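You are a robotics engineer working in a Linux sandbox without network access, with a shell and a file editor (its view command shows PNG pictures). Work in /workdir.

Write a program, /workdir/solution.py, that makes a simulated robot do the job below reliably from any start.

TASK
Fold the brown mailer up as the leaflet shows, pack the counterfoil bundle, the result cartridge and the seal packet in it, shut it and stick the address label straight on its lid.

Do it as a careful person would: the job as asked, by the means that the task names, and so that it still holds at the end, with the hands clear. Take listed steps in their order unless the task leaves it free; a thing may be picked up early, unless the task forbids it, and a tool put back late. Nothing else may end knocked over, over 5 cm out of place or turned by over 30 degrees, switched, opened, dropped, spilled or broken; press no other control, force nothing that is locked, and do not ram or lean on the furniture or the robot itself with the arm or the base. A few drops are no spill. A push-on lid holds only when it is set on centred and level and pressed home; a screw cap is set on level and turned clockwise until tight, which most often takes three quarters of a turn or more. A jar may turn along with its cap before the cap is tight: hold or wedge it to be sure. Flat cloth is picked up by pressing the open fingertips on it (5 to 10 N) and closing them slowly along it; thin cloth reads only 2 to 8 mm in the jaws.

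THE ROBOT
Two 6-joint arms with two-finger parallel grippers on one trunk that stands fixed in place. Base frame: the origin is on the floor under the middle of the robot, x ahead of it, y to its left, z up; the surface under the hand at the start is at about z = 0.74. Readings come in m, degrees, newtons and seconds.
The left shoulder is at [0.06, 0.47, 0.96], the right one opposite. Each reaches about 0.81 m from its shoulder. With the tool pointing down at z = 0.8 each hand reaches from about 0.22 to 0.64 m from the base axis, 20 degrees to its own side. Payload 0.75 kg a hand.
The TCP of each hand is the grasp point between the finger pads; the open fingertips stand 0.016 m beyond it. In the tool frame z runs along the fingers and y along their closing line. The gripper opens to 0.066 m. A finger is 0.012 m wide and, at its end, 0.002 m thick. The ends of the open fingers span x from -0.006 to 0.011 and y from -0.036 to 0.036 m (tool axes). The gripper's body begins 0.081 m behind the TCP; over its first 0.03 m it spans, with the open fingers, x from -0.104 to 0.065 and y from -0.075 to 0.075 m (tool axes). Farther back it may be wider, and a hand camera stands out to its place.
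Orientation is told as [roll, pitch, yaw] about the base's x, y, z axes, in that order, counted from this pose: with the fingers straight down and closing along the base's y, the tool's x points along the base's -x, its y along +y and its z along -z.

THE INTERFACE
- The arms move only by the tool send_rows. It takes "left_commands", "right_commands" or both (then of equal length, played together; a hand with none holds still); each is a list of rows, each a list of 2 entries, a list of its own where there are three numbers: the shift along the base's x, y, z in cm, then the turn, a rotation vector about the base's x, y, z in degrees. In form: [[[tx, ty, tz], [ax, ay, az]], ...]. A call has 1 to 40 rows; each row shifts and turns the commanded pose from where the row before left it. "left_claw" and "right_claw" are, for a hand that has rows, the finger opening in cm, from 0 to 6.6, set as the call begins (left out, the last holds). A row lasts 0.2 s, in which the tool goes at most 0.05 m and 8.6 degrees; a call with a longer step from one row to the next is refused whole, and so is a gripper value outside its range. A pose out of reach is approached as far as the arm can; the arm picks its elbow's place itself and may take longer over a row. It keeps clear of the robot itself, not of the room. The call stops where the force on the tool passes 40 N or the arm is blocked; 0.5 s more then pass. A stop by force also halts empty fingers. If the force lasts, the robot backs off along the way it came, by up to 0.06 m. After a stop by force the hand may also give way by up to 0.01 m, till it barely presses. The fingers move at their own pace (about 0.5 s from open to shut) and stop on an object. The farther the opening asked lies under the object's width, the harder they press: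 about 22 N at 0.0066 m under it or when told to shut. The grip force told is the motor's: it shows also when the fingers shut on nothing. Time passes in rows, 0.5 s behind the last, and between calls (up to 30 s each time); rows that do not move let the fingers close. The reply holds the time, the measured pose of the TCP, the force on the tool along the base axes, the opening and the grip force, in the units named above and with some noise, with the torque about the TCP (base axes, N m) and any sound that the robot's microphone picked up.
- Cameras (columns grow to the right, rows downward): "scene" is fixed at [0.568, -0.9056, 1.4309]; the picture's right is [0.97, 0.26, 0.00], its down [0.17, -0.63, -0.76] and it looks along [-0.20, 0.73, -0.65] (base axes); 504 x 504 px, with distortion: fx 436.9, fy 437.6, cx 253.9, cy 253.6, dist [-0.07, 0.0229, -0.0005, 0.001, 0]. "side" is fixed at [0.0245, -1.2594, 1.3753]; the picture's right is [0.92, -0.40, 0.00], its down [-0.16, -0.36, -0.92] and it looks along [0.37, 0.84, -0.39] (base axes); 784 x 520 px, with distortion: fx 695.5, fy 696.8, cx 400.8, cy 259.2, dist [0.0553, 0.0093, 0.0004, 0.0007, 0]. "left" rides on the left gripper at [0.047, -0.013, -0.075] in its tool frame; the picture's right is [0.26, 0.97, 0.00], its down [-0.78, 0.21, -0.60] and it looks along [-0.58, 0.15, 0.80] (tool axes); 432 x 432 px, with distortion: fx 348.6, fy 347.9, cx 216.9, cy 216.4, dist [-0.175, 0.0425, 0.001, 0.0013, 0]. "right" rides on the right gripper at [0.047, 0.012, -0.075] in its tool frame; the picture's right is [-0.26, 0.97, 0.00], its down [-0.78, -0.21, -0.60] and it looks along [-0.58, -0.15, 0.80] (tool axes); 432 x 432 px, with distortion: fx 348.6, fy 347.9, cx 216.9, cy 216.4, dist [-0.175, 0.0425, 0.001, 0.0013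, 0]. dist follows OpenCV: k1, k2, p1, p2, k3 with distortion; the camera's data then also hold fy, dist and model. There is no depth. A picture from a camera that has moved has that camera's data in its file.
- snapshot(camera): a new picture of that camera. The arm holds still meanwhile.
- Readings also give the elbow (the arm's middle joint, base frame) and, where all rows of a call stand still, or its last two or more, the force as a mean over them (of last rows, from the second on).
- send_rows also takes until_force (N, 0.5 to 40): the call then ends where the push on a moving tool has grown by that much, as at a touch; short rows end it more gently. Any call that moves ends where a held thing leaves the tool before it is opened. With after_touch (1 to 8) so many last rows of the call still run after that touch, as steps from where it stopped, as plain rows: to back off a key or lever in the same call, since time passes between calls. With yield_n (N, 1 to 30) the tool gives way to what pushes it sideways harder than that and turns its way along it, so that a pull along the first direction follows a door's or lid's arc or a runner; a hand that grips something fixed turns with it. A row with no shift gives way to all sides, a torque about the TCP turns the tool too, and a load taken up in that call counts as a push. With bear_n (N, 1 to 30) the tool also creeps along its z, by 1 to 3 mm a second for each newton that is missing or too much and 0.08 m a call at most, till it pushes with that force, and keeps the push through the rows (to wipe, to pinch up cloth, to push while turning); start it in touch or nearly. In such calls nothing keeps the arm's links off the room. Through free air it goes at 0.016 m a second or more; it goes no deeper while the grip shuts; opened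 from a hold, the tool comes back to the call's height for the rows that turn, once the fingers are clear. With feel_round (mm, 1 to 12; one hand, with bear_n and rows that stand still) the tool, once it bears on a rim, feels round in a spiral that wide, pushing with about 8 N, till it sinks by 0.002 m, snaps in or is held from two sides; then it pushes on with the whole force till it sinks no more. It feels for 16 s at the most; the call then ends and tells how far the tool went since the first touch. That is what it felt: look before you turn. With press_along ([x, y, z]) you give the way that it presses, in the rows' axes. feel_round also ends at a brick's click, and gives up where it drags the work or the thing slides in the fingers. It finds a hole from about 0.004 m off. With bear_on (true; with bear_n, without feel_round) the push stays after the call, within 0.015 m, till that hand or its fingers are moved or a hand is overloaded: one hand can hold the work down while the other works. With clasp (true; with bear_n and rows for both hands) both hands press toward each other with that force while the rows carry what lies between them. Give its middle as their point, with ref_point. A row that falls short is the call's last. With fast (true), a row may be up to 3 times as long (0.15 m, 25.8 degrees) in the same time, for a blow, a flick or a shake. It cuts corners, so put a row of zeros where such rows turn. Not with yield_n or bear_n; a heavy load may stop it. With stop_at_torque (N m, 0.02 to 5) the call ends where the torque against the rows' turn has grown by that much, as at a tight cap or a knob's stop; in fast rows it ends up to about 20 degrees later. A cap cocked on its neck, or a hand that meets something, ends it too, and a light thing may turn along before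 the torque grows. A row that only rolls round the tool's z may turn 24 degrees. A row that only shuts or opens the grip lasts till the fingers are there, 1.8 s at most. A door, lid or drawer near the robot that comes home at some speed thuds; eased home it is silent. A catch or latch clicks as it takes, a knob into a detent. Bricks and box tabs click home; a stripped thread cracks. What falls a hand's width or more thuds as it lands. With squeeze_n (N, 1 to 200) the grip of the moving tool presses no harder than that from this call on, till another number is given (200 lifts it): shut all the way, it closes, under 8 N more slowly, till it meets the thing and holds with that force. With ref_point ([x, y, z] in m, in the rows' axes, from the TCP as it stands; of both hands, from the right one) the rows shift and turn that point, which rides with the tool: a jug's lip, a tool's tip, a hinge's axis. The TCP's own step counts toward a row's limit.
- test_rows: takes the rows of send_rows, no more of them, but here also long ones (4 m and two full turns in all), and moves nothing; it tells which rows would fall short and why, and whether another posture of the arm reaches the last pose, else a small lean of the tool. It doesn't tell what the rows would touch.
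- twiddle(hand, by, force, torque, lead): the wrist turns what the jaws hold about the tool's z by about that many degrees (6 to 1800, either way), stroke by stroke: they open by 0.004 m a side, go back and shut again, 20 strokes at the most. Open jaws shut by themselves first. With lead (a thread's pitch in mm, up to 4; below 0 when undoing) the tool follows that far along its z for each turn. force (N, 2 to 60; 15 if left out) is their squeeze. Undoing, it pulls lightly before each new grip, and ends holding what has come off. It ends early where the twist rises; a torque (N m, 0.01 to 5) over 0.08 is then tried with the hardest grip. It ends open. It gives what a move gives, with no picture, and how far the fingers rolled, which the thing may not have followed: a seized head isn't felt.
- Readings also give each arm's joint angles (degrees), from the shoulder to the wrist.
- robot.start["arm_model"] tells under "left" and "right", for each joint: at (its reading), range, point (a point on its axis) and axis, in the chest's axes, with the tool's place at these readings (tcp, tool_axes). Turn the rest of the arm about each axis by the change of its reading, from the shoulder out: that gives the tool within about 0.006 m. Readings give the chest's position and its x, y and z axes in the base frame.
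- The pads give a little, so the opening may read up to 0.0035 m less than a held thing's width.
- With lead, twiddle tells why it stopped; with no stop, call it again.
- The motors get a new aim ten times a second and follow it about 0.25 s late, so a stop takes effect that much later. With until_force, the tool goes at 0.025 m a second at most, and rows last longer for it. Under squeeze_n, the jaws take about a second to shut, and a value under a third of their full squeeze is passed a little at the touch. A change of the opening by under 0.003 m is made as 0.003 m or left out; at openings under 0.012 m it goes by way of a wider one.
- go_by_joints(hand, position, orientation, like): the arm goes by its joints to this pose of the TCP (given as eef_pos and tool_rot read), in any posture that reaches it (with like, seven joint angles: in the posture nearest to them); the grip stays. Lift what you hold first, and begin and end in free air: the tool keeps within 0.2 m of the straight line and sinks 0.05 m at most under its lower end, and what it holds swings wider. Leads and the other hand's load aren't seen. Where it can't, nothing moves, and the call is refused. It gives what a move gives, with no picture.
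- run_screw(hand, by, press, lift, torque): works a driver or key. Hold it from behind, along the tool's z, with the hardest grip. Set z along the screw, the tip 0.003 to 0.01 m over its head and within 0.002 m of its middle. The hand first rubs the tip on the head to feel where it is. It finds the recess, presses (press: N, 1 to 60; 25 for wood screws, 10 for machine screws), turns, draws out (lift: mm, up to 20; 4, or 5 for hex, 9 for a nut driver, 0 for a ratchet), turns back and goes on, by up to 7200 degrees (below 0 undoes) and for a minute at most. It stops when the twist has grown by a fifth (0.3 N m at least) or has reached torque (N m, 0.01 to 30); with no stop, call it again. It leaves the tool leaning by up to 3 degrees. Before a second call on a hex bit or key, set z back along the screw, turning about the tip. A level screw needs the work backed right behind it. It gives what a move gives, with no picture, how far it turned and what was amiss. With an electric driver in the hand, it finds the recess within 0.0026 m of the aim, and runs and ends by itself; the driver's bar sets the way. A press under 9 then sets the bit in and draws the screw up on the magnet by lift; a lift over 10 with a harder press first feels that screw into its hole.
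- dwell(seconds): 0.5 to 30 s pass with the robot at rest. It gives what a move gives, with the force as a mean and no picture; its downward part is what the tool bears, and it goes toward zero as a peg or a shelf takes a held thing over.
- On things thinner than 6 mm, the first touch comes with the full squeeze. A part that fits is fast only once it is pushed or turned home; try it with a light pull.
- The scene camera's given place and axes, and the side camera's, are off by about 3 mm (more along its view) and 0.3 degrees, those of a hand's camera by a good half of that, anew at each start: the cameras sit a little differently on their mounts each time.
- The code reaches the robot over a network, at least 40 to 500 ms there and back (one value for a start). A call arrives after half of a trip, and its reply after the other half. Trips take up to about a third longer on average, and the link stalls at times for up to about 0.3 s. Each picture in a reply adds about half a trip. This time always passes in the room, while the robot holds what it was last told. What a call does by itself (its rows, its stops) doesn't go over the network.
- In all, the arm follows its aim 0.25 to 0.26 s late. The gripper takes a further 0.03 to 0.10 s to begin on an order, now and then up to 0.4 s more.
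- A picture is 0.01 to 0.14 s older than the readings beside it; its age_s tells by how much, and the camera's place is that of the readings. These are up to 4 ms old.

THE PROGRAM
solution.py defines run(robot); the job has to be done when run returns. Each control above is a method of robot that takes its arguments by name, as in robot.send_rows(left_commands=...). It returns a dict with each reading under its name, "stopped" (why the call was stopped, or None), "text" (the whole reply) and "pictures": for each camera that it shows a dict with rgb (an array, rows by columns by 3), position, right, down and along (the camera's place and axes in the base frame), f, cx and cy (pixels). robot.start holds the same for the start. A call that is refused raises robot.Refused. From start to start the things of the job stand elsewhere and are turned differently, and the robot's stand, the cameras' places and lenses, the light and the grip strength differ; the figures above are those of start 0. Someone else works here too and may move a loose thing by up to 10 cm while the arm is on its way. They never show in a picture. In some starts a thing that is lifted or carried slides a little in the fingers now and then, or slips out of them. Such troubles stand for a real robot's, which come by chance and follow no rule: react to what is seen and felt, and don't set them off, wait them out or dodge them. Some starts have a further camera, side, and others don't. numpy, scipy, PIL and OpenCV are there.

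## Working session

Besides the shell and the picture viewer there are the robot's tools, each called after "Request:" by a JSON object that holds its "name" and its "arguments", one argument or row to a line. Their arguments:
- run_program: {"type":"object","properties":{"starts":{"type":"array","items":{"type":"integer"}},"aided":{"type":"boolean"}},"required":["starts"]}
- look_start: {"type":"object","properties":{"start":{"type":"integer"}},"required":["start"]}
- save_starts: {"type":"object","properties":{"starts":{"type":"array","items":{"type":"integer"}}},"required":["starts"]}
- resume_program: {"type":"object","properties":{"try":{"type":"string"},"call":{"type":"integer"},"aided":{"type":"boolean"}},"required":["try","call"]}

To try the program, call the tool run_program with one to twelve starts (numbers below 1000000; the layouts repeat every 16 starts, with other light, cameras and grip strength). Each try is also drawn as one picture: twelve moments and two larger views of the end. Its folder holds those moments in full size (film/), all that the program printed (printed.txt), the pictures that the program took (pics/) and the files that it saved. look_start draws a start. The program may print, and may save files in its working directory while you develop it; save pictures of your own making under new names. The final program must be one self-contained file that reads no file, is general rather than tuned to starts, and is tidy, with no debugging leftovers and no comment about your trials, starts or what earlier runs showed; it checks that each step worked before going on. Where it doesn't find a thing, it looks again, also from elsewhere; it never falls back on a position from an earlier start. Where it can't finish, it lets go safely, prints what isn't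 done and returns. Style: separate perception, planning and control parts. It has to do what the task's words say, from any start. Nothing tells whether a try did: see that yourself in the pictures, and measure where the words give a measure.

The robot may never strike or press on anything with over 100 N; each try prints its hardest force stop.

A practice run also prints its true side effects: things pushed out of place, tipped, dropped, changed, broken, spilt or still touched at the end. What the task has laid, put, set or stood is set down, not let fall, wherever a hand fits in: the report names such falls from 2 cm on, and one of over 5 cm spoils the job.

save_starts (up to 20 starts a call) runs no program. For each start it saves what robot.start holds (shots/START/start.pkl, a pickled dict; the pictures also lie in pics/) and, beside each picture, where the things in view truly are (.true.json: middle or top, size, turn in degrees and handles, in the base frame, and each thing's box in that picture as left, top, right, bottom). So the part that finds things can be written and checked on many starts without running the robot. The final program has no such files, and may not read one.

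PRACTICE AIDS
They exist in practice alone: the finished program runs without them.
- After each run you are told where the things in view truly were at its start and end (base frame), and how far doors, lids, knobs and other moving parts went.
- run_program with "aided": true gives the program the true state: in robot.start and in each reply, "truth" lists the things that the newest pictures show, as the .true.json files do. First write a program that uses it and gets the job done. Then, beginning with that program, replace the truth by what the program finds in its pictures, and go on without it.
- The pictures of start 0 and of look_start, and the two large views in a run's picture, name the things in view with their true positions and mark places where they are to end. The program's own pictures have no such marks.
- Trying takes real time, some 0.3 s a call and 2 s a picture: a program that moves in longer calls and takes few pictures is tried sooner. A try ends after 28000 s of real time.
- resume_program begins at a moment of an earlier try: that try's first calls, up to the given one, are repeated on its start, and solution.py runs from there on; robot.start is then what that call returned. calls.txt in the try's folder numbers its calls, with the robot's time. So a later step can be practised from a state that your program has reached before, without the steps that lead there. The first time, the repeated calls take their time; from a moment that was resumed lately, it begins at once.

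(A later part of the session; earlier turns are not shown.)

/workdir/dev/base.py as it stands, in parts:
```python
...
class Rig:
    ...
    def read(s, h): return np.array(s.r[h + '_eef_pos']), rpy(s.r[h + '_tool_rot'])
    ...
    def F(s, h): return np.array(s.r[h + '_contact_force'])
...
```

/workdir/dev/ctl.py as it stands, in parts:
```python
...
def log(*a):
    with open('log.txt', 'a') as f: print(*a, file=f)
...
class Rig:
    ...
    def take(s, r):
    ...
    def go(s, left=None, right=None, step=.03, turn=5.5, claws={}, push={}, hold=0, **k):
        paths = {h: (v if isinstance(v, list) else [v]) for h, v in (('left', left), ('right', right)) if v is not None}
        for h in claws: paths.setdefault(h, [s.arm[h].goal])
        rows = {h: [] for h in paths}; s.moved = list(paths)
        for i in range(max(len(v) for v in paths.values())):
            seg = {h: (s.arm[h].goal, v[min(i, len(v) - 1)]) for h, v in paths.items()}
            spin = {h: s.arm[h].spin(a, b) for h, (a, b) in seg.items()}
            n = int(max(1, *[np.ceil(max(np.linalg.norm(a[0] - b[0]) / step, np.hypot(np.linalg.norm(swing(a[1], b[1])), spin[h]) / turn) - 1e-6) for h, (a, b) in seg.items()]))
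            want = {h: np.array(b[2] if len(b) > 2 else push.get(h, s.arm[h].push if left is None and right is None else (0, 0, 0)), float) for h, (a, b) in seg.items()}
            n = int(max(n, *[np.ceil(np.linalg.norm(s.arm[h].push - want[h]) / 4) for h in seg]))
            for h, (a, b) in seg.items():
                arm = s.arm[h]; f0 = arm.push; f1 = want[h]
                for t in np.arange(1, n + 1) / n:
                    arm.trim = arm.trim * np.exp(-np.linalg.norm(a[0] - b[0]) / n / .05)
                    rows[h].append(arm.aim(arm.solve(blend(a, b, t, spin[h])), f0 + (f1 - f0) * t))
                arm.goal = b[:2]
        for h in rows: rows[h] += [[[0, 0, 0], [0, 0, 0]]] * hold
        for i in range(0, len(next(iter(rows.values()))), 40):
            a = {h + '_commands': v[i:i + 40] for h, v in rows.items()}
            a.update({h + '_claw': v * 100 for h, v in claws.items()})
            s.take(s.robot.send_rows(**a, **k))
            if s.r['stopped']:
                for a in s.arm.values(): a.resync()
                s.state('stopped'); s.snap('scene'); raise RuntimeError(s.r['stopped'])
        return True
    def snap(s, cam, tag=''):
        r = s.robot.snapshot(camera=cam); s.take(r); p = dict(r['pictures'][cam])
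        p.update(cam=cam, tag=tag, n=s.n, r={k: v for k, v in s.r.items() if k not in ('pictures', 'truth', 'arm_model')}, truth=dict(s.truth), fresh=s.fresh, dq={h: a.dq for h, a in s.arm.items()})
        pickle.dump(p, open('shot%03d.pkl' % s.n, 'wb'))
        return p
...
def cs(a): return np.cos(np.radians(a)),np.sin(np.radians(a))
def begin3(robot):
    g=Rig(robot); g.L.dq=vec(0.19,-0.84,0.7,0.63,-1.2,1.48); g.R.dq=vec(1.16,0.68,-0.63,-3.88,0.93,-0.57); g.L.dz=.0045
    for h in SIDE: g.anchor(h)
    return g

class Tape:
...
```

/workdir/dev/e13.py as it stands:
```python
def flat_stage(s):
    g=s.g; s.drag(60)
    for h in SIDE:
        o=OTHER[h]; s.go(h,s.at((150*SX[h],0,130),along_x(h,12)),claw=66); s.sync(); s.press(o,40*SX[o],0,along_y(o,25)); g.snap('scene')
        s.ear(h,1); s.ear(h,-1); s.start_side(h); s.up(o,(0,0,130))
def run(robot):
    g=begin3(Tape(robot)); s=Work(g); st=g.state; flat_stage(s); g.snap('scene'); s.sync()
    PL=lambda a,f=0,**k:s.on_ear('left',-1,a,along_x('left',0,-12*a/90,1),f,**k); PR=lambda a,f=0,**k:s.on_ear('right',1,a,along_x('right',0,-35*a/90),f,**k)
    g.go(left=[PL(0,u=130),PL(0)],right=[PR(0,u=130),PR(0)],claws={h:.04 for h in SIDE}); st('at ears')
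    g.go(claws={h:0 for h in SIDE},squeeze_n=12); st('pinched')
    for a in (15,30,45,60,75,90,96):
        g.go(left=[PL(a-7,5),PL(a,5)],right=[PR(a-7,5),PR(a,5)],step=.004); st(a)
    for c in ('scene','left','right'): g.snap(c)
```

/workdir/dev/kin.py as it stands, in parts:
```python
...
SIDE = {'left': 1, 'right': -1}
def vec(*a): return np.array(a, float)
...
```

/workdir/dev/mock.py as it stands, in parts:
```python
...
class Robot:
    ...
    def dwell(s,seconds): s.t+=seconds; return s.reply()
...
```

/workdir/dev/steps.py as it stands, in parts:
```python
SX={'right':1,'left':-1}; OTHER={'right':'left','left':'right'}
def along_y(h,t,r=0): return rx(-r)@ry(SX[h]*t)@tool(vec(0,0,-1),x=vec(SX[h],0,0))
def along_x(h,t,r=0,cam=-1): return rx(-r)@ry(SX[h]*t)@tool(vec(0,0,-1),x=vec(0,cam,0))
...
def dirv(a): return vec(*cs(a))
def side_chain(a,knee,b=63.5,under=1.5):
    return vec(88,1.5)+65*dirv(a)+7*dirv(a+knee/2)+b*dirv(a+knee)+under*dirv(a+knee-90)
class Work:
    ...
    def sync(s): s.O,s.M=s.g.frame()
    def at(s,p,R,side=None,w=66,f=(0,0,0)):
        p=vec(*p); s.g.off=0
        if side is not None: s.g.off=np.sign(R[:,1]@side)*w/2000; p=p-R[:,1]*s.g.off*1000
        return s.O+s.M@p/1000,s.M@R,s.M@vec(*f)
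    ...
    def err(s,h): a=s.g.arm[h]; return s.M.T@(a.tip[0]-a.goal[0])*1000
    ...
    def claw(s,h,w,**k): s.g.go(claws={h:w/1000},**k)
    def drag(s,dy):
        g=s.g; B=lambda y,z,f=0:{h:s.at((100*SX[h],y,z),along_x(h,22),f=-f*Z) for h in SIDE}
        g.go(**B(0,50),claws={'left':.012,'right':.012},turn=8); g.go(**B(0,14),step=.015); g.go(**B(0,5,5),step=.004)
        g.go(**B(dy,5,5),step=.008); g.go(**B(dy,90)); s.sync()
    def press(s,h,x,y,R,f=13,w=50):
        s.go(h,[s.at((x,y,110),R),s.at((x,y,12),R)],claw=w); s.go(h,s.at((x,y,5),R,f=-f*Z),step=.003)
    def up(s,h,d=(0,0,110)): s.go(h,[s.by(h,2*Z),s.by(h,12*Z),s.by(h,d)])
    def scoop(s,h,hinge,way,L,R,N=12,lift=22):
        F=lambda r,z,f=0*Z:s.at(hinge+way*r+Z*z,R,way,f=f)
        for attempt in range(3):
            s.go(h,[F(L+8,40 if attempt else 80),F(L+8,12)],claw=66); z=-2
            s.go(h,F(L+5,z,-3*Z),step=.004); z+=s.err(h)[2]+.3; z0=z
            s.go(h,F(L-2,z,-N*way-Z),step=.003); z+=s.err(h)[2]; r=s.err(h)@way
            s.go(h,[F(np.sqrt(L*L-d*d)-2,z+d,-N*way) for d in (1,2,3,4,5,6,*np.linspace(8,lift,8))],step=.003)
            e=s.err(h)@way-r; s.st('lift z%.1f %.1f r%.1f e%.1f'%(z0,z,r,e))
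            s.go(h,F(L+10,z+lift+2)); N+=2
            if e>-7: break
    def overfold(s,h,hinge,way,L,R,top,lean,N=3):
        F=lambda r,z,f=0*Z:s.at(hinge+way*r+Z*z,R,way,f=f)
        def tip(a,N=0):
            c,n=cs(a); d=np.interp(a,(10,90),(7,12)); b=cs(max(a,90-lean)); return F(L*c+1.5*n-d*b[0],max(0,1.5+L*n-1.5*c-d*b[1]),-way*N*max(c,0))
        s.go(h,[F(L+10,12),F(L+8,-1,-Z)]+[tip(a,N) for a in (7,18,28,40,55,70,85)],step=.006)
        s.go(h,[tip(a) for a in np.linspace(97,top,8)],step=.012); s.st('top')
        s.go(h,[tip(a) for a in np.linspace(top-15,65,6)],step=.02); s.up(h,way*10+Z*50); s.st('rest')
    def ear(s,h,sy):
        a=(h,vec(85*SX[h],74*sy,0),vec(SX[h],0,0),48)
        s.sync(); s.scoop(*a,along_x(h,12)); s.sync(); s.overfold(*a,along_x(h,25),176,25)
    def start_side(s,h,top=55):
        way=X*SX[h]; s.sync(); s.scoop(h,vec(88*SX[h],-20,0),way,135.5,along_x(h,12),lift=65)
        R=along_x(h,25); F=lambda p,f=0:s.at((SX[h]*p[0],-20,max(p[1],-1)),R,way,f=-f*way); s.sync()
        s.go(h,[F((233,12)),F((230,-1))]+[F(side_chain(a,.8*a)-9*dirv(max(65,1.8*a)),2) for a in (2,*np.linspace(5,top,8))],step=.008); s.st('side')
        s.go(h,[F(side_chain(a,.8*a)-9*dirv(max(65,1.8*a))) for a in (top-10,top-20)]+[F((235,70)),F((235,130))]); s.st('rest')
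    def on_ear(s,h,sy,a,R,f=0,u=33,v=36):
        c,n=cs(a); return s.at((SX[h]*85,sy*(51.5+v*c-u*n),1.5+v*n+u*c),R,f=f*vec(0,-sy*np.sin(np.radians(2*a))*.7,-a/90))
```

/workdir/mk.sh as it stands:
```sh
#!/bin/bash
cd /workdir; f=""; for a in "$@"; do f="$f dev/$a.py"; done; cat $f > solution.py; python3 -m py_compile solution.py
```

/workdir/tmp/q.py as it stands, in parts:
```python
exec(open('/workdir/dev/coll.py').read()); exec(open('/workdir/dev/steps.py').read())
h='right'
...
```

Request:
{"name": "run_program", "arguments": {
  "starts": [3],
  "aided": true
}}

```text
start 3: the program crashed; ended at 126 s after 57 calls; force stops 0; side effects: returns box is still touched; picture: runs/026_start3/film.png
truly, at the start (base frame, m): brown mailer middle [0.337, -0.001, 0.741], turned -89.0 degrees; counterfoil bundle middle [0.413, 0.277, 0.748], turned 15.0 degrees; brown mailer inside top [0.341, -0.001, 0.743], turned -89.0 degrees; result cartridge middle [0.472, 0.382, 0.748], turned -10.0 degrees; seal packet middle [0.528, 0.241, 0.748], turned 38.0 degrees; address label middle [0.43, -0.353, 0.815], turned -99.0 degrees; brown mailer left inner wall middle [0.334, 0.191, 0.741], turned to -0.0 degrees (shut 90.0, open 0.0); brown mailer right front ear middle [0.255, -0.11, 0.741], turned to -0.0 degrees (shut 90.0, open 0.0); brown mailer front wall middle [0.253, -0.002, 0.741], turned to -0.0 degrees (shut 90.0, open 0.0); brown mailer right outer wall middle [0.338, -0.122, 0.741], turned to -0.0 degrees (shut 90.0, open 0.0); brown mailer left wall top middle [0.335, 0.156, 0.741], turned to -0.0 degrees (shut 90.0, open 0.0); brown mailer right wall top middle [0.338, -0.158, 0.741], turned to -0.0 degrees (shut 90.0, open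 0.0); brown mailer right inner wall middle [0.339, -0.193, 0.741], turned to -0.0 degrees (shut 90.0, open 0.0); brown mailer right back ear middle [0.42, -0.108, 0.741], turned to 0.0 degrees (shut 90.0, open 0.0); brown mailer left outer wall middle [0.335, 0.12, 0.741], turned to -0.0 degrees (shut 90.0, open 0.0); brown mailer left back ear middle [0.418, 0.107, 0.741], turned to 0.0 degrees (shut 90.0, open 0.0)
truly, at the end (base frame, m): brown mailer middle [0.397, -0.002, 0.741], turned -88.0 degrees; counterfoil bundle middle [0.413, 0.277, 0.748], turned 15.0 degrees; brown mailer inside top [0.401, -0.002, 0.743], turned -88.0 degrees; result cartridge middle [0.472, 0.382, 0.748], turned -10.0 degrees; seal packet middle [0.528, 0.241, 0.748], turned 38.0 degrees; address label middle [0.43, -0.353, 0.815], turned -99.0 degrees; brown mailer right back ear middle [0.483, -0.107, 0.743], turned to 3.4 degrees (shut 90.0, open 0.0); brown mailer left outer wall middle [0.393, 0.116, 0.756], turned to 25.5 degrees (shut 90.0, open 0.0); brown mailer right outer wall middle [0.401, -0.123, 0.742], turned to 0.0 degrees (shut 90.0, open 0.0); brown mailer left front ear middle [0.311, 0.081, 0.764], turned to 88.4 degrees (shut 90.0, open 0.0); brown mailer left back ear middle [0.476, 0.087, 0.764], turned to 87.9 degrees (shut 90.0, open 0.0); brown mailer right wall top middle [0.402, -0.159, 0.742], turned to 0.1 degrees (shut 90.0, open 0.0); brown mailer front wall middle [0.313, -0.005, 0.742], turned to 0.0 degrees (shut 90.0, open 0.0); brown mailer back wall middle [0.481, 0.001, 0.741], turned to 0.0 degrees (shut 90.0, open 0.0); brown mailer left wall top middle [0.392, 0.148, 0.771], turned to 3.1 degrees (shut 90.0, open 0.0); brown mailer right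 lid wing middle [0.566, -0.097, 0.742], turned to 0.0 degrees (shut 90.0, open 0.0)
truly, parts that move: brown mailer left inner wall turns from 90 (shut) to 0 (open) degrees: -0 at the start, -0.3 to 20.8 on the way, 10.4 at the end; brown mailer right front ear turns from 90 (shut) to 0 (open) degrees: -0 at the start, -0 to -0 on the way, 0 at the end; brown mailer front wall turns from 90 (shut) to 0 (open) degrees: -0 at the start, -0 to -0 on the way, 0 at the end; brown mailer right outer wall turns from 90 (shut) to 0 (open) degrees: -0 at the start, -0 to -0 on the way, 0 at the end; brown mailer left wall top turns from 90 (shut) to 0 (open) degrees: -0 at the start, -0.3 to 11.4 on the way, 3.1 at the end; brown mailer right wall top turns from 90 (shut) to 0 (open) degrees: -0 at the start, -0 to 0.1 on the way, 0.1 at the end; brown mailer right inner wall turns from 90 (shut) to 0 (open) degrees: -0 at the start, -0 to -0 on the way, 0 at the end; brown mailer right back ear turns from 90 (shut) to 0 (open) degrees: 0 at the start, 0 to 3.4 on the way, 3.4 at the end
Traceback (most recent call last):
  File "solution.py", line 233, in run
    g=begin3(Tape(robot)); s=Work(g); st=g.state; flat_stage(s); g.snap('scene'); s.sync()
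                                                  ~~~~~~~~~~^^^
  File "solution.py", line 231, in flat_stage
    s.ear(h,1); s.ear(h,-1); s.start_side(h); s.up(o,(0,0,130))
    ~~~~~^^^^^
  File "solution.py", line 219, in ear
    s.sync(); s.scoop(*a,along_x(h,12)); s.sync(); s.overfold(*a,along_x(h,25),176,25)
              ~~~~~~~^^^^^^^^^^^^^^^^^^
  File "solution.py", line 203, in scoop
    s.go(h,[F(L+8,40 if attempt else 80),F(L+8,12)],claw=66); z=-2
    ~~~~^^^^^^^^^^^^^^^^^^^^^^^^^^^^^^^^^^^^^^^^^^^^^^^^^^^^
  File "solution.py", line 191, in go
    def go(s,h,path,claw=None,**k): s.g.go(**{h:path},claws={} if claw is None else {h:claw/1000},**k)
                                    ~~~~~~^^^^^^^^^^^^^^^^^^^^^^^^^^^^^^^^^^^^^^^^^^^^^^^^^^^^^^^^^^^^
  File "solution.py", line 133, in go
    s.take(s.robot.send_rows(**a, **k))
           ~~~~~~~~~~~~~~~~~^^^^^^^^^^
  File "solution.py", line 173, in call
    return s.keep(s.old.pop(0) if s.old else getattr(s.robot, name)(**k))
                                             ~~~~~~~~~~~~~~~~~~~~~~^^^^^
Refused: row 2 steps farther than a row can; nothing moved
```

```bash
cd /workdir; ./lg
```

```text
15 lift z0.4 0.7 r-1.6 e-5.1 |L -120,72,29 e7,2,7 F-4,0,-2 w66 | lbe=38 box=391,0,741,-90
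18 top |L -52,76,8 e-3,2,2 F-7,-6,4 w66 | lbe=172
20 rest |L -115,74,84 e-2,0,-1 F5,7,-2 w66 | lbe=88
24 lift z-0.8 -0.5 r1.5 e-3.9 |L -124,-76,25 e2,0,4 F-12,-5,2 w66 | lfe=33 box=393,-1,741,-90
27 top |L -50,-72,7 e-1,2,2 F-5,-3,6 w66 | lfe=172
29 rest |L -114,-73,83 e-1,0,-2 F4,4,-4 w66 | lfe=88
33 lift z-0.1 0.5 r0.3 e-14.7 |L -190,-22,71 e14,-3,6 F0,0,-4 w66 | 
38 lift z-0.3 -0.4 r0.3 e-17.8 |L -188,-23,71 e17,-4,7 F1,0,-4 w66 | liw=8 box=393,-2,741,-90
43 lift z-0.3 -0.1 r-1.6 e-16.8 |L -187,-24,70 e18,-4,7 F0,0,-5 w66 | liw=21 low=24 lwt=11 box=394,-2,741,-90
45 side |L -120,-20,116 e0,0,0 F-4,-4,0 w66 | low=61
46 rest |L -235,-20,129 e0,0,-1 F0,0,-3 w66 | liw=10 lwt=3
55 lift z-0.9 0.8 r0.4 e-21.9 |R 106,57,30 e-22,-9,8 F-1,0,-4 w66 | low=26 rbe=3 box=397,-2,741,-88
```

```bash
cd /workdir; python3 - <<'E'
s=open('dev/ctl.py').read()
s=s.replace("""        for i in range(0, len(next(iter(rows.values()))), 40):""","""        parts = np.ceil(np.max([np.linalg.norm(v, axis=2) / (4.9, 8.5) for v in rows.values()], axis=(0, 2)) + 1e-9).astype(int)
        rows = {h: [(np.array(row) / n).tolist() for row, n in zip(v, parts) for _ in range(n)] for h, v in rows.items()}
        for i in range(0, len(next(iter(rows.values()))), 40):""")
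s+='''
def guard(f):
    def run(robot):
        import traceback
        try: f(robot)
        except Exception: log(traceback.format_exc()[-500:])
    return run
'''
open('dev/ctl.py','w').write(s)
E
cat > dev/e14.py <<'E'
@guard
def run(robot):
    g=begin3(Tape(robot)); s=Work(g); s.drag(60)
    def trial(h,hinge,L,name,t,N,D):
        way=X*SX[h]; R=along_x(h,t); s.sync(); F=lambda r,z,f=0*Z:s.at(hinge+way*r+Z*z,R,way,f=f); z=-2
        s.go(h,F(L+8,9)); s.go(h,F(L+5,z,-3*Z),step=.004); z+=s.err(h)[2]; z0=z
        s.go(h,F(L-2,z,-N*way-D*Z),step=.003); e=s.err(h); z+=e[2]
        s.go(h,[F(L-2,z,-N*way),F(L-2.5,z+5,-N*way)],step=.001); e2=s.err(h)
        o='[z%.1f %+.1f r%.1f up%.1f/%.1f]'%(z0,e[2],e@way,L*cs(g.truth[name]['now'])[1],5+e2[2])
        s.go(h,F(L+8,z+6)); return o
    for h in SIDE:
        o=OTHER[h]; s.go(h,s.at((150*SX[h],0,130),along_x(h,12)),claw=66); s.sync(); s.press(o,40*SX[o],0,along_y(o,25)); g.snap('scene')
        for sy,name in ((1,' back ear'),(-1,' front ear')):
            s.go(h,s.at((145*SX[h],74*sy,40),along_x(h,12))); g.snap(h)
            for t in (4,12,22):
                log(h[0],sy,t,*[trial(h,vec(85*SX[h],74*sy,0),48,h+name,t,N,D) for N in (8,14) for D in (1,5)],g.truth[h+name]['now'])
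        s.up(h); s.up(o,(0,0,130))
E
./mk.sh kin ctl steps e14; python3 dev/mock.py 2>&1 | tail -3; tail -3 tmp/mock/log.txt
```

```text
mock ok 79 calls 144 s
                                                            ~~~~~~~^^^^^^
KeyError: 'left front ear'
```

Request:
{"name": "run_program", "arguments": {
  "starts": [3],
  "aided": true
}}

```text
start 3: the program ran to its end; ended at 366 s after 267 calls; force stops 0; side effects: none; picture: runs/027_start3/film.png
truly, at the start (base frame, m): brown mailer middle [0.337, -0.001, 0.741], turned -89.0 degrees; counterfoil bundle middle [0.413, 0.277, 0.748], turned 15.0 degrees; brown mailer inside top [0.341, -0.001, 0.743], turned -89.0 degrees; result cartridge middle [0.472, 0.382, 0.748], turned -10.0 degrees; seal packet middle [0.528, 0.241, 0.748], turned 38.0 degrees; address label middle [0.43, -0.353, 0.815], turned -99.0 degrees; brown mailer left inner wall middle [0.334, 0.191, 0.741], turned to -0.0 degrees (shut 90.0, open 0.0); brown mailer right front ear middle [0.255, -0.11, 0.741], turned to -0.0 degrees (shut 90.0, open 0.0); brown mailer front wall middle [0.253, -0.002, 0.741], turned to -0.0 degrees (shut 90.0, open 0.0); brown mailer right outer wall middle [0.338, -0.122, 0.741], turned to -0.0 degrees (shut 90.0, open 0.0); brown mailer left wall top middle [0.335, 0.156, 0.741], turned to -0.0 degrees (shut 90.0, open 0.0); brown mailer right wall top middle [0.338, -0.158, 0.741], turned to -0.0 degrees (shut 90.0, open 0.0); brown mailer right inner wall middle [0.339, -0.193, 0.741], turned to -0.0 degrees (shut 90.0, open 0.0); brown mailer right back ear middle [0.42, -0.108, 0.741], turned to 0.0 degrees (shut 90.0, open 0.0); brown mailer left outer wall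 middle [0.335, 0.12, 0.741], turned to -0.0 degrees (shut 90.0, open 0.0); brown mailer left back ear middle [0.418, 0.107, 0.741], turned to 0.0 degrees (shut 90.0, open 0.0)
truly, at the end (base frame, m): brown mailer middle [0.416, -0.001, 0.742], turned -86.0 degrees; counterfoil bundle middle [0.413, 0.277, 0.748], turned 15.0 degrees; brown mailer inside top [0.42, 0.0, 0.743], turned -86.0 degrees; result cartridge middle [0.472, 0.382, 0.748], turned -10.0 degrees; seal packet middle [0.528, 0.241, 0.748], turned 38.0 degrees; address label middle [0.43, -0.353, 0.815], turned -99.0 degrees; brown mailer right front ear middle [0.34, -0.113, 0.742], turned to 0.3 degrees (shut 90.0, open 0.0); brown mailer right outer wall middle [0.424, -0.121, 0.742], turned to 0.0 degrees (shut 90.0, open 0.0); brown mailer right wall top middle [0.426, -0.157, 0.742], turned to 0.1 degrees (shut 90.0, open 0.0); brown mailer left outer wall middle [0.409, 0.12, 0.742], turned to 0.0 degrees (shut 90.0, open 0.0); brown mailer right inner wall middle [0.428, -0.192, 0.742], turned to -0.0 degrees (shut 90.0, open 0.0); brown mailer front wall middle [0.333, -0.006, 0.742], turned to 0.0 degrees (shut 90.0, open 0.0); brown mailer left front ear middle [0.327, 0.102, 0.742], turned to 0.0 degrees (shut 90.0, open 0.0); brown mailer back wall middle [0.5, 0.005, 0.741], turned to 0.0 degrees (shut 90.0, open 0.0); brown mailer left back ear middle [0.492, 0.112, 0.742], turned to 0.0 degrees (shut 90.0, open 0.0); brown mailer left wall top middle [0.406, 0.156, 0.742], turned to 0.1 degrees (shut 90.0, open 0.0)
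truly, parts that move: brown mailer left inner wall turns from 90 (shut) to 0 (open) degrees: -0 at the start, -0 to -0 on the way, -0 at the end; brown mailer right front ear turns from 90 (shut) to 0 (open) degrees: -0 at the start, -0 to 5.2 on the way, 0.3 at the end; brown mailer front wall turns from 90 (shut) to 0 (open) degrees: -0 at the start, -0 to 0.3 on the way, 0 at the end; brown mailer right outer wall turns from 90 (shut) to 0 (open) degrees: -0 at the start, -0 to -0 on the way, 0 at the end; brown mailer left wall top turns from 90 (shut) to 0 (open) degrees: -0 at the start, -0 to 0.1 on the way, 0.1 at the end; brown mailer right wall top turns from 90 (shut) to 0 (open) degrees: -0 at the start, -0 to 0.1 on the way, 0.1 at the end; brown mailer right inner wall turns from 90 (shut) to 0 (open) degrees: -0 at the start, -0 to -0 on the way, -0 at the end; brown mailer right back ear turns from 90 (shut) to 0 (open) degrees: 0 at the start, 0 to 13.7 on the way, -0 at the end
```

```bash
cd /workdir; ./lg
```

```text
l 1 4 [z-0.6 +0.4 r-0.6 up8.2/8.1] [z-0.3 -0.2 r5.0 up6.3/7.0] [z-0.1 +1.3 r-2.3 up9.7/8.9] [z-0.3 +0.6 r-1.3 up7.1/7.0] 0.0
l 1 12 [z0.2 +0.2 r-1.8 up4.4/4.4] [z0.2 -0.0 r6.6 up6.7/6.7] [z0.2 +0.8 r-2.3 up7.1/6.5] [z0.3 +0.2 r-1.8 up6.7/6.5] 0.3
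l 1 22 [z0.7 +0.3 r-2.2 up4.6/4.3] [z0.9 -0.1 r8.0 up6.5/6.6] [z0.8 +0.8 r-2.8 up8.7/8.4] [z0.7 +0.6 r-1.3 up7.1/6.8] -0.0
l -1 4 [z-1.4 +0.3 r1.2 up3.4/3.1] [z-1.2 -0.1 r4.8 up3.5/3.1] [z-0.9 -0.0 r0.5 up2.0/1.7] [z-1.5 +0.6 r1.4 up3.4/3.0] 0.4
l -1 12 [z-1.1 +0.4 r0.5 up4.6/4.4] [z-0.7 -0.2 r7.8 up3.3/3.6] [z-0.7 +0.1 r1.3 up2.3/2.3] [z-0.9 +0.2 r1.1 up2.4/2.1] -0.0
l -1 22 [z0.1 -0.3 r1.3 up3.4/3.1] [z-0.4 +0.3 r5.5 up2.8/2.2] [z-0.2 +0.1 r0.7 up2.9/2.5] [z-0.4 +0.1 r1.0 up4.0/3.9] -0.0
r 1 4 [z-1.6 +0.3 r1.9 up6.6/7.1] [z-1.3 +0.2 r4.3 up5.8/6.3] [z-1.5 +2.1 r-0.5 up11.4/10.6] [z-1.1 +0.4 r0.7 up8.8/9.7] -0.0
r 1 12 [z-1.2 +0.6 r1.4 up6.4/6.8] [z-0.9 -0.0 r5.6 up4.1/4.4] [z-1.1 +0.7 r0.4 up11.0/11.7] [z-1.3 +0.4 r1.2 up7.7/8.4] -0.0
r 1 22 [z-0.9 +0.4 r2.1 up4.6/4.6] [z-0.9 +0.4 r5.3 up4.1/3.9] [z-0.9 +0.5 r0.9 up7.4/7.6] [z-1.1 +0.7 r2.4 up6.6/6.6] -0.0
r -1 4 [z-0.7 +0.6 r0.8 up3.4/3.5] [z-0.7 +0.4 r4.6 up3.6/3.6] [z-0.4 +0.5 r0.2 up3.2/3.2] [z-0.6 +0.5 r0.3 up3.5/3.7] 0.1
r -1 12 [z-0.1 +0.3 r0.2 up3.3/3.5] [z-0.1 +0.0 r6.1 up4.4/4.7] [z-0.2 +0.5 r-0.2 up1.7/2.3] [z-0.0 +0.2 r-0.1 up3.1/3.0] -0.0
r -1 22 [z0.0 +0.7 r0.1 up2.7/2.7] [z0.2 +0.4 r1.3 up4.0/3.6] [z0.0 +0.7 r-0.2 up3.4/3.5] [z0.4 +0.3 r0.7 up2.8/2.9] 0.3
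```

```bash
cd /workdir
python3 - <<'E'
s=open('dev/steps.py').read()
a=s.index("    def scoop"); b=s.index("    def overfold")
s=s[:a]+'''    def scoop(s,h,hinge,way,L,R,N=12,top=33):
        F=lambda r,z,f=0*Z:s.at(hinge+way*r+Z*z,R,way,f=f)
        for attempt in range(3):
            s.go(h,[F(L+8,40 if attempt else 80),F(L+8,12)],claw=66); z=-2
            s.go(h,F(L+5,z,-3*Z),step=.004); z+=s.err(h)[2]; z0=z
            s.go(h,F(L-2,z,-N*way-3*Z),step=.003); z+=s.err(h)[2]; r=s.err(h)@way
            def P(a):
                c,n=cs(a); T=min(a/10,1.5); return F(L*c-2+r,z+L*n,-N*(way*c+Z*n)+T*(Z*c-way*n))
            s.go(h,[P(a) for a in (0,1.5,3,*np.linspace(5,top,12))],step=.005)
            e=s.err(h)@way; s.st('lift z%.1f %.1f r%.1f e%.1f'%(z0,z,r,e))
            s.go(h,F(L+10,z+L*cs(top)[1]+8)); N+=2
            if e>-8: break
'''+s[b:]
s=s.replace("vec(88*SX[h],-20,0),way,135.5,along_x(h,12),lift=65","vec(138.5*SX[h],-20,0),way,85,along_x(h,16),top=38").replace("s.scoop(*a,along_x(h,12))","s.scoop(*a,along_x(h,16))")
open('dev/steps.py','w').write(s)
E
sed -i 's/^def run/@guard\ndef run/' dev/e13.py; ./mk.sh kin ctl steps e13
```

```text
(no output)
```

Request:
{"name": "run_program", "arguments": {
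  "starts": [3],
  "aided": true
}}

```text
start 3: the program ran to its end; ended at 174 s after 80 calls; force stops 0; side effects: returns box left front ear is still touched; returns box right back ear is still touched; picture: runs/028_start3/film.png
truly, at the start (base frame, m): brown mailer middle [0.337, -0.001, 0.741], turned -89.0 degrees; counterfoil bundle middle [0.413, 0.277, 0.748], turned 15.0 degrees; brown mailer inside top [0.341, -0.001, 0.743], turned -89.0 degrees; result cartridge middle [0.472, 0.382, 0.748], turned -10.0 degrees; seal packet middle [0.528, 0.241, 0.748], turned 38.0 degrees; address label middle [0.43, -0.353, 0.815], turned -99.0 degrees; brown mailer left inner wall middle [0.334, 0.191, 0.741], turned to -0.0 degrees (shut 90.0, open 0.0); brown mailer right front ear middle [0.255, -0.11, 0.741], turned to -0.0 degrees (shut 90.0, open 0.0); brown mailer front wall middle [0.253, -0.002, 0.741], turned to -0.0 degrees (shut 90.0, open 0.0); brown mailer right outer wall middle [0.338, -0.122, 0.741], turned to -0.0 degrees (shut 90.0, open 0.0); brown mailer left wall top middle [0.335, 0.156, 0.741], turned to -0.0 degrees (shut 90.0, open 0.0); brown mailer right wall top middle [0.338, -0.158, 0.741], turned to -0.0 degrees (shut 90.0, open 0.0); brown mailer right inner wall middle [0.339, -0.193, 0.741], turned to -0.0 degrees (shut 90.0, open 0.0); brown mailer right back ear middle [0.42, -0.108, 0.741], turned to 0.0 degrees (shut 90.0, open 0.0); brown mailer left outer wall middle [0.335, 0.12, 0.741], turned to -0.0 degrees (shut 90.0, open 0.0); brown mailer left back ear middle [0.418, 0.107, 0.741], turned to 0.0 degrees (shut 90.0, open 0.0)
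truly, at the end (base frame, m): brown mailer middle [0.411, -0.011, 0.741], turned -110.0 degrees; counterfoil bundle middle [0.409, 0.283, 0.748], turned 18.0 degrees; brown mailer inside top [0.415, -0.013, 0.743], turned -110.0 degrees; result cartridge middle [0.472, 0.382, 0.748], turned -10.0 degrees; seal packet middle [0.528, 0.241, 0.748], turned 38.0 degrees; address label middle [0.43, -0.353, 0.815], turned -99.0 degrees; brown mailer right back ear middle [0.443, -0.113, 0.778], turned to 89.6 degrees (shut 90.0, open 0.0); brown mailer left front ear middle [0.358, 0.086, 0.761], turned to 119.2 degrees (shut 90.0, open 0.0); brown mailer front wall middle [0.332, 0.017, 0.741], turned to -0.0 degrees (shut 90.0, open 0.0); brown mailer right outer wall middle [0.371, -0.122, 0.755], turned to 24.4 degrees (shut 90.0, open 0.0); brown mailer right lid wing middle [0.515, -0.156, 0.805], turned to 0.0 degrees (shut 90.0, open 0.0); brown mailer right wall top middle [0.36, -0.153, 0.77], turned to 11.1 degrees (shut 90.0, open 0.0); brown mailer back wall middle [0.485, -0.038, 0.76], turned to 33.7 degrees (shut 90.0, open 0.0); brown mailer right inner wall middle [0.351, -0.178, 0.792], turned to 3.7 degrees (shut 90.0, open 0.0); brown mailer left outer wall middle [0.451, 0.1, 0.755], turned to 23.5 degrees (shut 90.0, open 0.0); brown mailer lid middle [0.549, -0.061, 0.805], turned to 0.1 degrees (shut 90.0, open 0.0)
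truly, parts that move: brown mailer left inner wall turns from 90 (shut) to 0 (open) degrees: -0 at the start, -0.1 to 15.8 on the way, 3 at the end; brown mailer right front ear turns from 90 (shut) to 0 (open) degrees: -0 at the start, -0 to 172 on the way, 88.8 at the end; brown mailer front wall turns from 90 (shut) to 0 (open) degrees: -0 at the start, -0 to 7.8 on the way, -0 at the end; brown mailer right outer wall turns from 90 (shut) to 0 (open) degrees: -0 at the start, -0 to 59.2 on the way, 24.4 at the end; brown mailer left wall top turns from 90 (shut) to 0 (open) degrees: -0 at the start, -0 to 29.2 on the way, 10.6 at the end; brown mailer right wall top turns from 90 (shut) to 0 (open) degrees: -0 at the start, -0 to 29.7 on the way, 11.1 at the end; brown mailer right inner wall turns from 90 (shut) to 0 (open) degrees: -0 at the start, -0 to 16.5 on the way, 3.7 at the end; brown mailer right back ear turns from 90 (shut) to 0 (open) degrees: 0 at the start, 0 to 172 on the way, 89.6 at the end
```

```bash
cd /workdir; ./lg
```

```text
15 lift z0.3 0.2 r-1.1 e-1.1 |L -122,71,26 e1,2,0 F-5,1,-2 w66 | lbe=34 box=391,0,741,-90
18 top |L -52,77,8 e-3,3,2 F-8,-7,5 w66 | lbe=172
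20 rest |L -116,74,84 e-3,0,-1 F5,7,-3 w66 | lbe=88
24 lift z-0.8 -0.9 r1.3 e0.4 |L -125,-74,24 e0,0,-1 F-7,-1,-1 w66 | lfe=32
27 top |L -50,-72,7 e-1,2,2 F-7,-3,7 w66 | lfe=172
29 rest |L -113,-73,84 e-1,1,-1 F4,5,-2 w66 | lfe=89
33 lift z-0.6 -0.3 r0.4 e-2.3 |L -202,-21,51 e2,0,-1 F-4,1,-4 w66 | liw=16 low=2 lwt=29 box=392,0,741,-90
35 side |L -121,-20,116 e-1,0,1 F-4,-5,0 w66 | liw=12 low=58 lwt=24
36 rest |L -236,-20,130 e-1,0,0 F2,1,-4 w66 | liw=3 lwt=11
45 lift z-0.9 -0.5 r0.6 e1.7 |R 127,72,24 e2,1,-2 F4,2,-3 w66 | low=24 rbe=30 box=393,0,741,-89
48 top |R 51,75,7 e2,2,2 F7,-7,6 w66 | rbe=172
50 rest |R 115,75,85 e3,1,0 F-5,7,-2 w66 | rbe=88
54 lift z0.5 0.6 r0.2 e1.3 |R 125,-74,26 e1,1,0 F8,-1,0 w66 | rfe=32
57 top |R 51,-73,8 e2,1,3 F10,-7,11 w66 | rfe=172
59 rest |R 114,-74,84 e1,0,-1 F-3,2,-3 w66 | rfe=89
63 lift z-0.5 -0.3 r1.4 e-2.2 |R 203,-20,52 e-2,0,0 F4,2,-1 w66 | riw=16 row=1 rwt=30
65 side |R 120,-19,116 e1,1,0 F4,-5,0 w66 | riw=12 row=59 rwt=24
66 rest |R 237,-19,130 e2,1,0 F-2,0,-4 w66 | riw=4 rwt=11
69 at ears |L -86,-87,36 e-1,0,1 F1,1,2 w40 |R 86,87,34 e1,-1,0 F0,0,3 w40 | row=25 box=393,0,742,-89
70 pinched |L -87,-86,33 e-1,0,-1 F0,0,2 w2 |R 86,86,29 e2,-3,-5 F2,-3,1 w2 | lfe=90 rbe=90 box=392,-1,742,-89
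71 15 |L -85,-88,42 e-1,-3,-1 F-1,-2,-4 w2 |R 85,85,41 e7,6,-2 F-6,11,-3 w2 | bw=2 fw=2 lfe=89 rbe=93 box=396,-3,750,-92 tilt=4
72 30 |L -85,-87,46 e0,-5,-2 F-2,-4,-4 w3 |R 86,79,45 e15,12,-3 F-4,10,-2 w3 | bw=8 fw=3 lfe=88 rbe=95 box=400,-8,752,-95 tilt=6
73 45 |L -84,-85,45 e-3,-6,-5 F-7,-9,1 w4 |R 85,76,47 e19,18,-4 F-4,10,0 w4 | bw=14 fw=5 lfe=90 rbe=94 box=402,-9,750,-100 tilt=5
74 60 |L -83,-80,42 e-6,-5,-7 F-6,-9,1 w6 |R 85,72,43 e20,22,-6 F-2,9,-2 w5 | bw=22 fw=7 lfe=94 rbe=91 box=404,-9,744,-105 tilt=1
75 75 |L -80,-80,38 e-4,-8,-6 F-8,-14,7 w7 |R 85,67,45 e19,29,0 F-1,9,2 w5 | bw=29 fw=8 lfe=99 rbe=88 row=24 box=407,-10,741,-108 tilt=0
76 90 |L -72,-79,34 e6,-13,-3 F-6,-16,13 w10 |R 85,63,45 e16,36,8 F3,8,14 w6 | bw=32 fw=5 lfe=111 box=410,-11,741,-109
77 96 |L -67,-82,29 e12,-17,-5 F-3,-15,12 w12 |R 83,62,45 e13,39,11 F4,7,21 w6 | bw=34 fw=0 lfe=119 rbe=90 box=411,-11,741,-110
```

```bash
cd /workdir
cat >> dev/steps.py <<'E'
def flat_stage(s):
    g=s.g; s.drag(60)
    for h in SIDE:
        o=OTHER[h]; s.go(h,s.at((150*SX[h],0,130),along_x(h,12)),claw=66); s.sync(); s.press(o,40*SX[o],0,along_y(o,25)); g.snap('scene')
        s.ear(h,1); s.ear(h,-1); s.start_side(h); s.up(o,(0,0,130))
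    g.snap('scene'); s.sync()
E
cat > dev/e15.py <<'E'
@guard
def run(robot):
    g=begin3(Tape(robot,28,68)); s=Work(g); st=g.state; flat_stage(s)
    s.go('left',s.at((-120,0,130),along_x('left',0)))
    h='right'
    for sy,r0,top in ((-1,-40,60),(1,5,55)):
        s.sync(); P=lambda a,f=0,u=12:s.on_ear(h,sy,a,along_x(h,0,r0-sy*a),u=u,v=24 if sy<0 else 27)[:2]+(-f*Z,)
        s.go(h,[P(0,u=100),P(0)],claw=40); s.claw(h,0); st('pinched')
        for a in np.linspace(0,top,7)[1:]:
            s.go(h,P(a,2+a/15),step=.003,turn=3); st(round(a))
        g.snap('scene'); g.snap(h)
        s.go(h,[P(top-15),P(top-30)]); s.claw(h,30); s.up(h); st('rest')
E
./mk.sh kin ctl steps e15;  python3 dev/mock.py 2>&1 | tail -3; tail -3 tmp/mock/log.txt
```

```text
hands near 46 10
hands near 106 11
mock ok 155 calls 342 s
149 46 |R 86,60,31 e1,-2,2 F0,0,0 w0 | 
150 55 |R 88,53,25 e3,-4,-6 F0,0,0 w0 | 
155 rest |R 81,75,158 e-4,4,24 F0,0,0 w30 | 
```

Request:
{"name": "resume_program", "arguments": {
  "try": "028_start3",
  "call": 68,
  "aided": true
}}

```text
start 3: the program ran to its end; ended at 192 s after 27 calls; force stops 0; side effects: none; picture: runs/029_start3/film.png
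truly, at the start (base frame, m): brown mailer middle [0.337, -0.001, 0.741], turned -89.0 degrees; counterfoil bundle middle [0.413, 0.277, 0.748], turned 15.0 degrees; brown mailer inside top [0.341, -0.001, 0.743], turned -89.0 degrees; result cartridge middle [0.472, 0.382, 0.748], turned -10.0 degrees; seal packet middle [0.528, 0.241, 0.748], turned 38.0 degrees; address label middle [0.43, -0.353, 0.815], turned -99.0 degrees; brown mailer left inner wall middle [0.334, 0.191, 0.741], turned to -0.0 degrees (shut 90.0, open 0.0); brown mailer right front ear middle [0.255, -0.11, 0.741], turned to -0.0 degrees (shut 90.0, open 0.0); brown mailer front wall middle [0.253, -0.002, 0.741], turned to -0.0 degrees (shut 90.0, open 0.0); brown mailer right outer wall middle [0.338, -0.122, 0.741], turned to -0.0 degrees (shut 90.0, open 0.0); brown mailer left wall top middle [0.335, 0.156, 0.741], turned to -0.0 degrees (shut 90.0, open 0.0); brown mailer right wall top middle [0.338, -0.158, 0.741], turned to -0.0 degrees (shut 90.0, open 0.0); brown mailer right inner wall middle [0.339, -0.193, 0.741], turned to -0.0 degrees (shut 90.0, open 0.0); brown mailer right back ear middle [0.42, -0.108, 0.741], turned to 0.0 degrees (shut 90.0, open 0.0); brown mailer left outer wall middle [0.335, 0.12, 0.741], turned to -0.0 degrees (shut 90.0, open 0.0); brown mailer left back ear middle [0.418, 0.107, 0.741], turned to 0.0 degrees (shut 90.0, open 0.0)
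truly, at the end (base frame, m): brown mailer middle [0.397, -0.002, 0.742], turned -90.0 degrees; counterfoil bundle middle [0.409, 0.283, 0.748], turned 18.0 degrees; brown mailer inside top [0.401, -0.002, 0.743], turned -90.0 degrees; result cartridge middle [0.472, 0.382, 0.748], turned -10.0 degrees; seal packet middle [0.528, 0.241, 0.748], turned 38.0 degrees; address label middle [0.43, -0.353, 0.815], turned -99.0 degrees; brown mailer left inner wall middle [0.396, 0.18, 0.784], turned to 2.6 degrees (shut 90.0, open 0.0); brown mailer left wall top middle [0.396, 0.151, 0.765], turned to 10.0 degrees (shut 90.0, open 0.0); brown mailer right back ear middle [0.48, -0.087, 0.764], turned to 88.4 degrees (shut 90.0, open 0.0); brown mailer left outer wall middle [0.396, 0.117, 0.752], turned to 19.6 degrees (shut 90.0, open 0.0); brown mailer left front ear middle [0.314, 0.083, 0.765], turned to 88.8 degrees (shut 90.0, open 0.0); brown mailer left back ear middle [0.479, 0.084, 0.764], turned to 88.0 degrees (shut 90.0, open 0.0); brown mailer right wall top middle [0.398, -0.154, 0.767], turned to 10.7 degrees (shut 90.0, open 0.0); brown mailer right inner wall middle [0.399, -0.182, 0.787], turned to 3.4 degrees (shut 90.0, open 0.0); brown mailer right outer wall middle [0.398, -0.121, 0.754], turned to 21.5 degrees (shut 90.0, open 0.0); brown mailer right lid wing middle [0.564, -0.101, 0.742], turned to 0.1 degrees (shut 90.0, open 0.0)
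truly, parts that move: brown mailer left inner wall turns from 90 (shut) to 0 (open) degrees: -0 at the start, -0.1 to 15.8 on the way, 2.6 at the end; brown mailer right front ear turns from 90 (shut) to 0 (open) degrees: -0 at the start, -0 to 172 on the way, 88.9 at the end; brown mailer front wall turns from 90 (shut) to 0 (open) degrees: -0 at the start, -3.2 to 14.7 on the way, 0.2 at the end; brown mailer right outer wall turns from 90 (shut) to 0 (open) degrees: -0 at the start, -0 to 59.2 on the way, 21.5 at the end; brown mailer left wall top turns from 90 (shut) to 0 (open) degrees: -0 at the start, -0 to 29.2 on the way, 10 at the end; brown mailer right wall top turns from 90 (shut) to 0 (open) degrees: -0 at the start, -0 to 29.7 on the way, 10.7 at the end; brown mailer right inner wall turns from 90 (shut) to 0 (open) degrees: -0 at the start, -0 to 16.5 on the way, 3.4 at the end; brown mailer right back ear turns from 90 (shut) to 0 (open) degrees: 0 at the start, 0 to 172 on the way, 88.4 at the end
```

```bash
cd /workdir; ./lg
```

```text
71 pinched |R 83,-77,13 e0,-2,-1 F3,-2,2 w2 | rfe=90 row=25 box=392,-2,742,-89
72 10 |R 82,-74,17 e0,-1,-1 F0,0,-3 w2 | fw=9 box=393,-3,742,-89
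73 20 |R 83,-73,20 e0,-2,-1 F0,0,0 w2 | fw=14 box=394,-2,742,-89 tilt=1
74 30 |R 84,-73,20 e1,-2,-4 F3,-3,2 w2 | rfe=91 box=398,-2,743,-89 tilt=2
75 40 |R 84,-73,22 e1,-3,-4 F4,-3,2 w2 | box=401,-2,744,-89 tilt=3
76 50 |R 84,-73,23 e2,-3,-5 F4,-4,3 w2 | box=405,-2,744,-89
77 60 |R 85,-74,23 e2,-4,-5 F5,-6,2 w2 | fw=15 lwt=10 box=410,-1,745,-89
82 rest |R 82,-80,134 e-1,0,0 F-1,1,-4 w30 | fw=0 low=22 rfe=89 row=23 box=407,-2,742,-89 tilt=0
84 pinched |R 85,80,9 e2,0,-5 F-3,4,4 w2 | rbe=90 box=407,-3,742,-90
85 9 |R 84,78,16 e2,0,-2 F-8,9,-2 w2 | bw=8 box=406,-3,742,-90 tilt=1
86 18 |R 85,76,19 e3,0,-2 F-6,7,-1 w2 | bw=12 box=405,-3,743,-90
87 28 |R 85,76,21 e3,-2,-4 F-6,6,-2 w2 | bw=13 box=400,-4,743,-90 tilt=2
88 37 |R 83,78,21 e4,-2,-6 F-6,5,-3 w2 | box=396,-5,743,-91
89 46 |R 82,78,23 e3,-3,-6 F-6,4,-3 w2 | box=391,-6,744,-91 tilt=3
90 55 |R 82,77,21 e5,-3,-9 F-1,1,3 w2 | rbe=91 box=387,-8,743,-91 tilt=2
95 rest |R 85,84,135 e1,2,1 F-1,1,-3 w30 | low=20 rbe=88 riw=3 row=22 box=397,-2,742,-90 tilt=0
```

```bash
cd /workdir
cat > dev/e16.py <<'E'
@guard
def run(robot):
    g=begin3(Tape(robot,28,68)); s=Work(g); st=g.state; flat_stage(s)
    s.press('left',-30,0,along_y('left',25),w=40); h='right'; s.sync()
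    R=along_x(h,25); F=lambda p:s.at((p[0],-20,p[1]),R,X); S=lambda a:F(side_chain(a,.6*a)-9*dirv(max(65,1.6*a)))
    s.go(h,[F((235,130)),F((235,60))]); g.snap('scene')
    def side(top,wait=0,n=1):
        for i in range(n):
            s.go(h,[S(a) for a in np.linspace(25,top,5)],step=.015)
            if i==n-1: st('side %d'%top)
            if wait: g.take(g.robot.dwell(seconds=wait)); st('held')
            s.go(h,[S(a) for a in np.linspace(top,20,5)],step=.015)
        st('rest')
    side(60); side(60,30); side(60,0,5); g.take(g.robot.dwell(seconds=30)); st('later')
    s.go(h,[F((235,130)),s.at((85,-74,130),along_x(h,10)),s.at((85,-74,35),along_x(h,10))]); g.snap(h)
    def fwd(a): c,n=cs(a); return s.at((85+36*c+1.5*n,-74,1.5+36*n-1.5*c),along_x(h,10),X)
    def back(a): c,n=cs(a); return s.at((85+36*c-1.5*n,-74,1.5+36*n+1.5*c),along_x(h,-5),-X)
    mid=s.at((95,-74,35),along_x(h,5))
    for P,a,wait in ((back,75,0),(back,55,0),(back,55,20),(back,20,0),(fwd,110,0),(fwd,110,30),(fwd,150,0)):
        s.go(h,[P(b) for b in np.linspace(90,a,5)],step=.01,hold=3); st('%s %d'%(P.__name__,a))
        if wait: g.take(g.robot.dwell(seconds=wait)); st('held')
        s.go(h,[P(b) for b in np.linspace(a,90,5)]+[mid],step=.01); st('rest')
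E
./mk.sh kin ctl steps e16
```

```text
(no output)
```

Request:
{"name": "resume_program", "arguments": {
  "try": "028_start3",
  "call": 68,
  "aided": true
}}

```text
start 3: the program ran to its end; ended at 350 s after 38 calls; force stops 0; side effects: returns box is still touched; picture: runs/030_start3/film.png
truly, at the start (base frame, m): brown mailer middle [0.337, -0.001, 0.741], turned -89.0 degrees; counterfoil bundle middle [0.413, 0.277, 0.748], turned 15.0 degrees; brown mailer inside top [0.341, -0.001, 0.743], turned -89.0 degrees; result cartridge middle [0.472, 0.382, 0.748], turned -10.0 degrees; seal packet middle [0.528, 0.241, 0.748], turned 38.0 degrees; address label middle [0.43, -0.353, 0.815], turned -99.0 degrees; brown mailer left inner wall middle [0.334, 0.191, 0.741], turned to -0.0 degrees (shut 90.0, open 0.0); brown mailer right front ear middle [0.255, -0.11, 0.741], turned to -0.0 degrees (shut 90.0, open 0.0); brown mailer front wall middle [0.253, -0.002, 0.741], turned to -0.0 degrees (shut 90.0, open 0.0); brown mailer right outer wall middle [0.338, -0.122, 0.741], turned to -0.0 degrees (shut 90.0, open 0.0); brown mailer left wall top middle [0.335, 0.156, 0.741], turned to -0.0 degrees (shut 90.0, open 0.0); brown mailer right wall top middle [0.338, -0.158, 0.741], turned to -0.0 degrees (shut 90.0, open 0.0); brown mailer right inner wall middle [0.339, -0.193, 0.741], turned to -0.0 degrees (shut 90.0, open 0.0); brown mailer right back ear middle [0.42, -0.108, 0.741], turned to 0.0 degrees (shut 90.0, open 0.0); brown mailer left outer wall middle [0.335, 0.12, 0.741], turned to -0.0 degrees (shut 90.0, open 0.0); brown mailer left back ear middle [0.418, 0.107, 0.741], turned to 0.0 degrees (shut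 90.0, open 0.0)
truly, at the end (base frame, m): brown mailer middle [0.393, -0.001, 0.741], turned -89.0 degrees; counterfoil bundle middle [0.409, 0.283, 0.748], turned 18.0 degrees; brown mailer inside top [0.397, -0.001, 0.743], turned -89.0 degrees; result cartridge middle [0.472, 0.382, 0.748], turned -10.0 degrees; seal packet middle [0.528, 0.241, 0.748], turned 38.0 degrees; address label middle [0.43, -0.353, 0.815], turned -99.0 degrees; brown mailer right front ear middle [0.312, -0.093, 0.763], turned to 73.9 degrees (shut 90.0, open 0.0); brown mailer right outer wall middle [0.395, -0.118, 0.757], turned to 27.4 degrees (shut 90.0, open 0.0); brown mailer left outer wall middle [0.392, 0.117, 0.755], turned to 23.9 degrees (shut 90.0, open 0.0); brown mailer right wall top middle [0.395, -0.15, 0.774], turned to 10.1 degrees (shut 90.0, open 0.0); brown mailer front wall middle [0.309, -0.002, 0.741], turned to 0.0 degrees (shut 90.0, open 0.0); brown mailer left front ear middle [0.31, 0.084, 0.764], turned to 88.9 degrees (shut 90.0, open 0.0); brown mailer back wall middle [0.477, 0.0, 0.741], turned to 0.0 degrees (shut 90.0, open 0.0); brown mailer left back ear middle [0.475, 0.086, 0.764], turned to 88.1 degrees (shut 90.0, open 0.0); brown mailer right inner wall middle [0.395, -0.176, 0.796], turned to 3.1 degrees (shut 90.0, open 0.0); brown mailer left inner wall middle [0.391, 0.178, 0.791], turned to 3.0 degrees (shut 90.0, open 0.0)
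truly, parts that move: brown mailer left inner wall turns from 90 (shut) to 0 (open) degrees: -0 at the start, -0 to 3 on the way, 3 at the end; brown mailer right front ear turns from 90 (shut) to 0 (open) degrees: -0 at the start, -0 to 148.5 on the way, 73.9 at the end; brown mailer front wall turns from 90 (shut) to 0 (open) degrees: -0 at the start, -0 to -0 on the way, 0 at the end; brown mailer right outer wall turns from 90 (shut) to 0 (open) degrees: -0 at the start, -0 to 65.6 on the way, 27.4 at the end; brown mailer left wall top turns from 90 (shut) to 0 (open) degrees: -0 at the start, -0 to 10.6 on the way, 10.6 at the end; brown mailer right wall top turns from 90 (shut) to 0 (open) degrees: -0 at the start, -0 to 19 on the way, 10.1 at the end; brown mailer right inner wall turns from 90 (shut) to 0 (open) degrees: -0 at the start, -0 to 8.2 on the way, 3.1 at the end; brown mailer right back ear turns from 90 (shut) to 0 (open) degrees: 0 at the start, 0 to 88.2 on the way, 88.2 at the end
```

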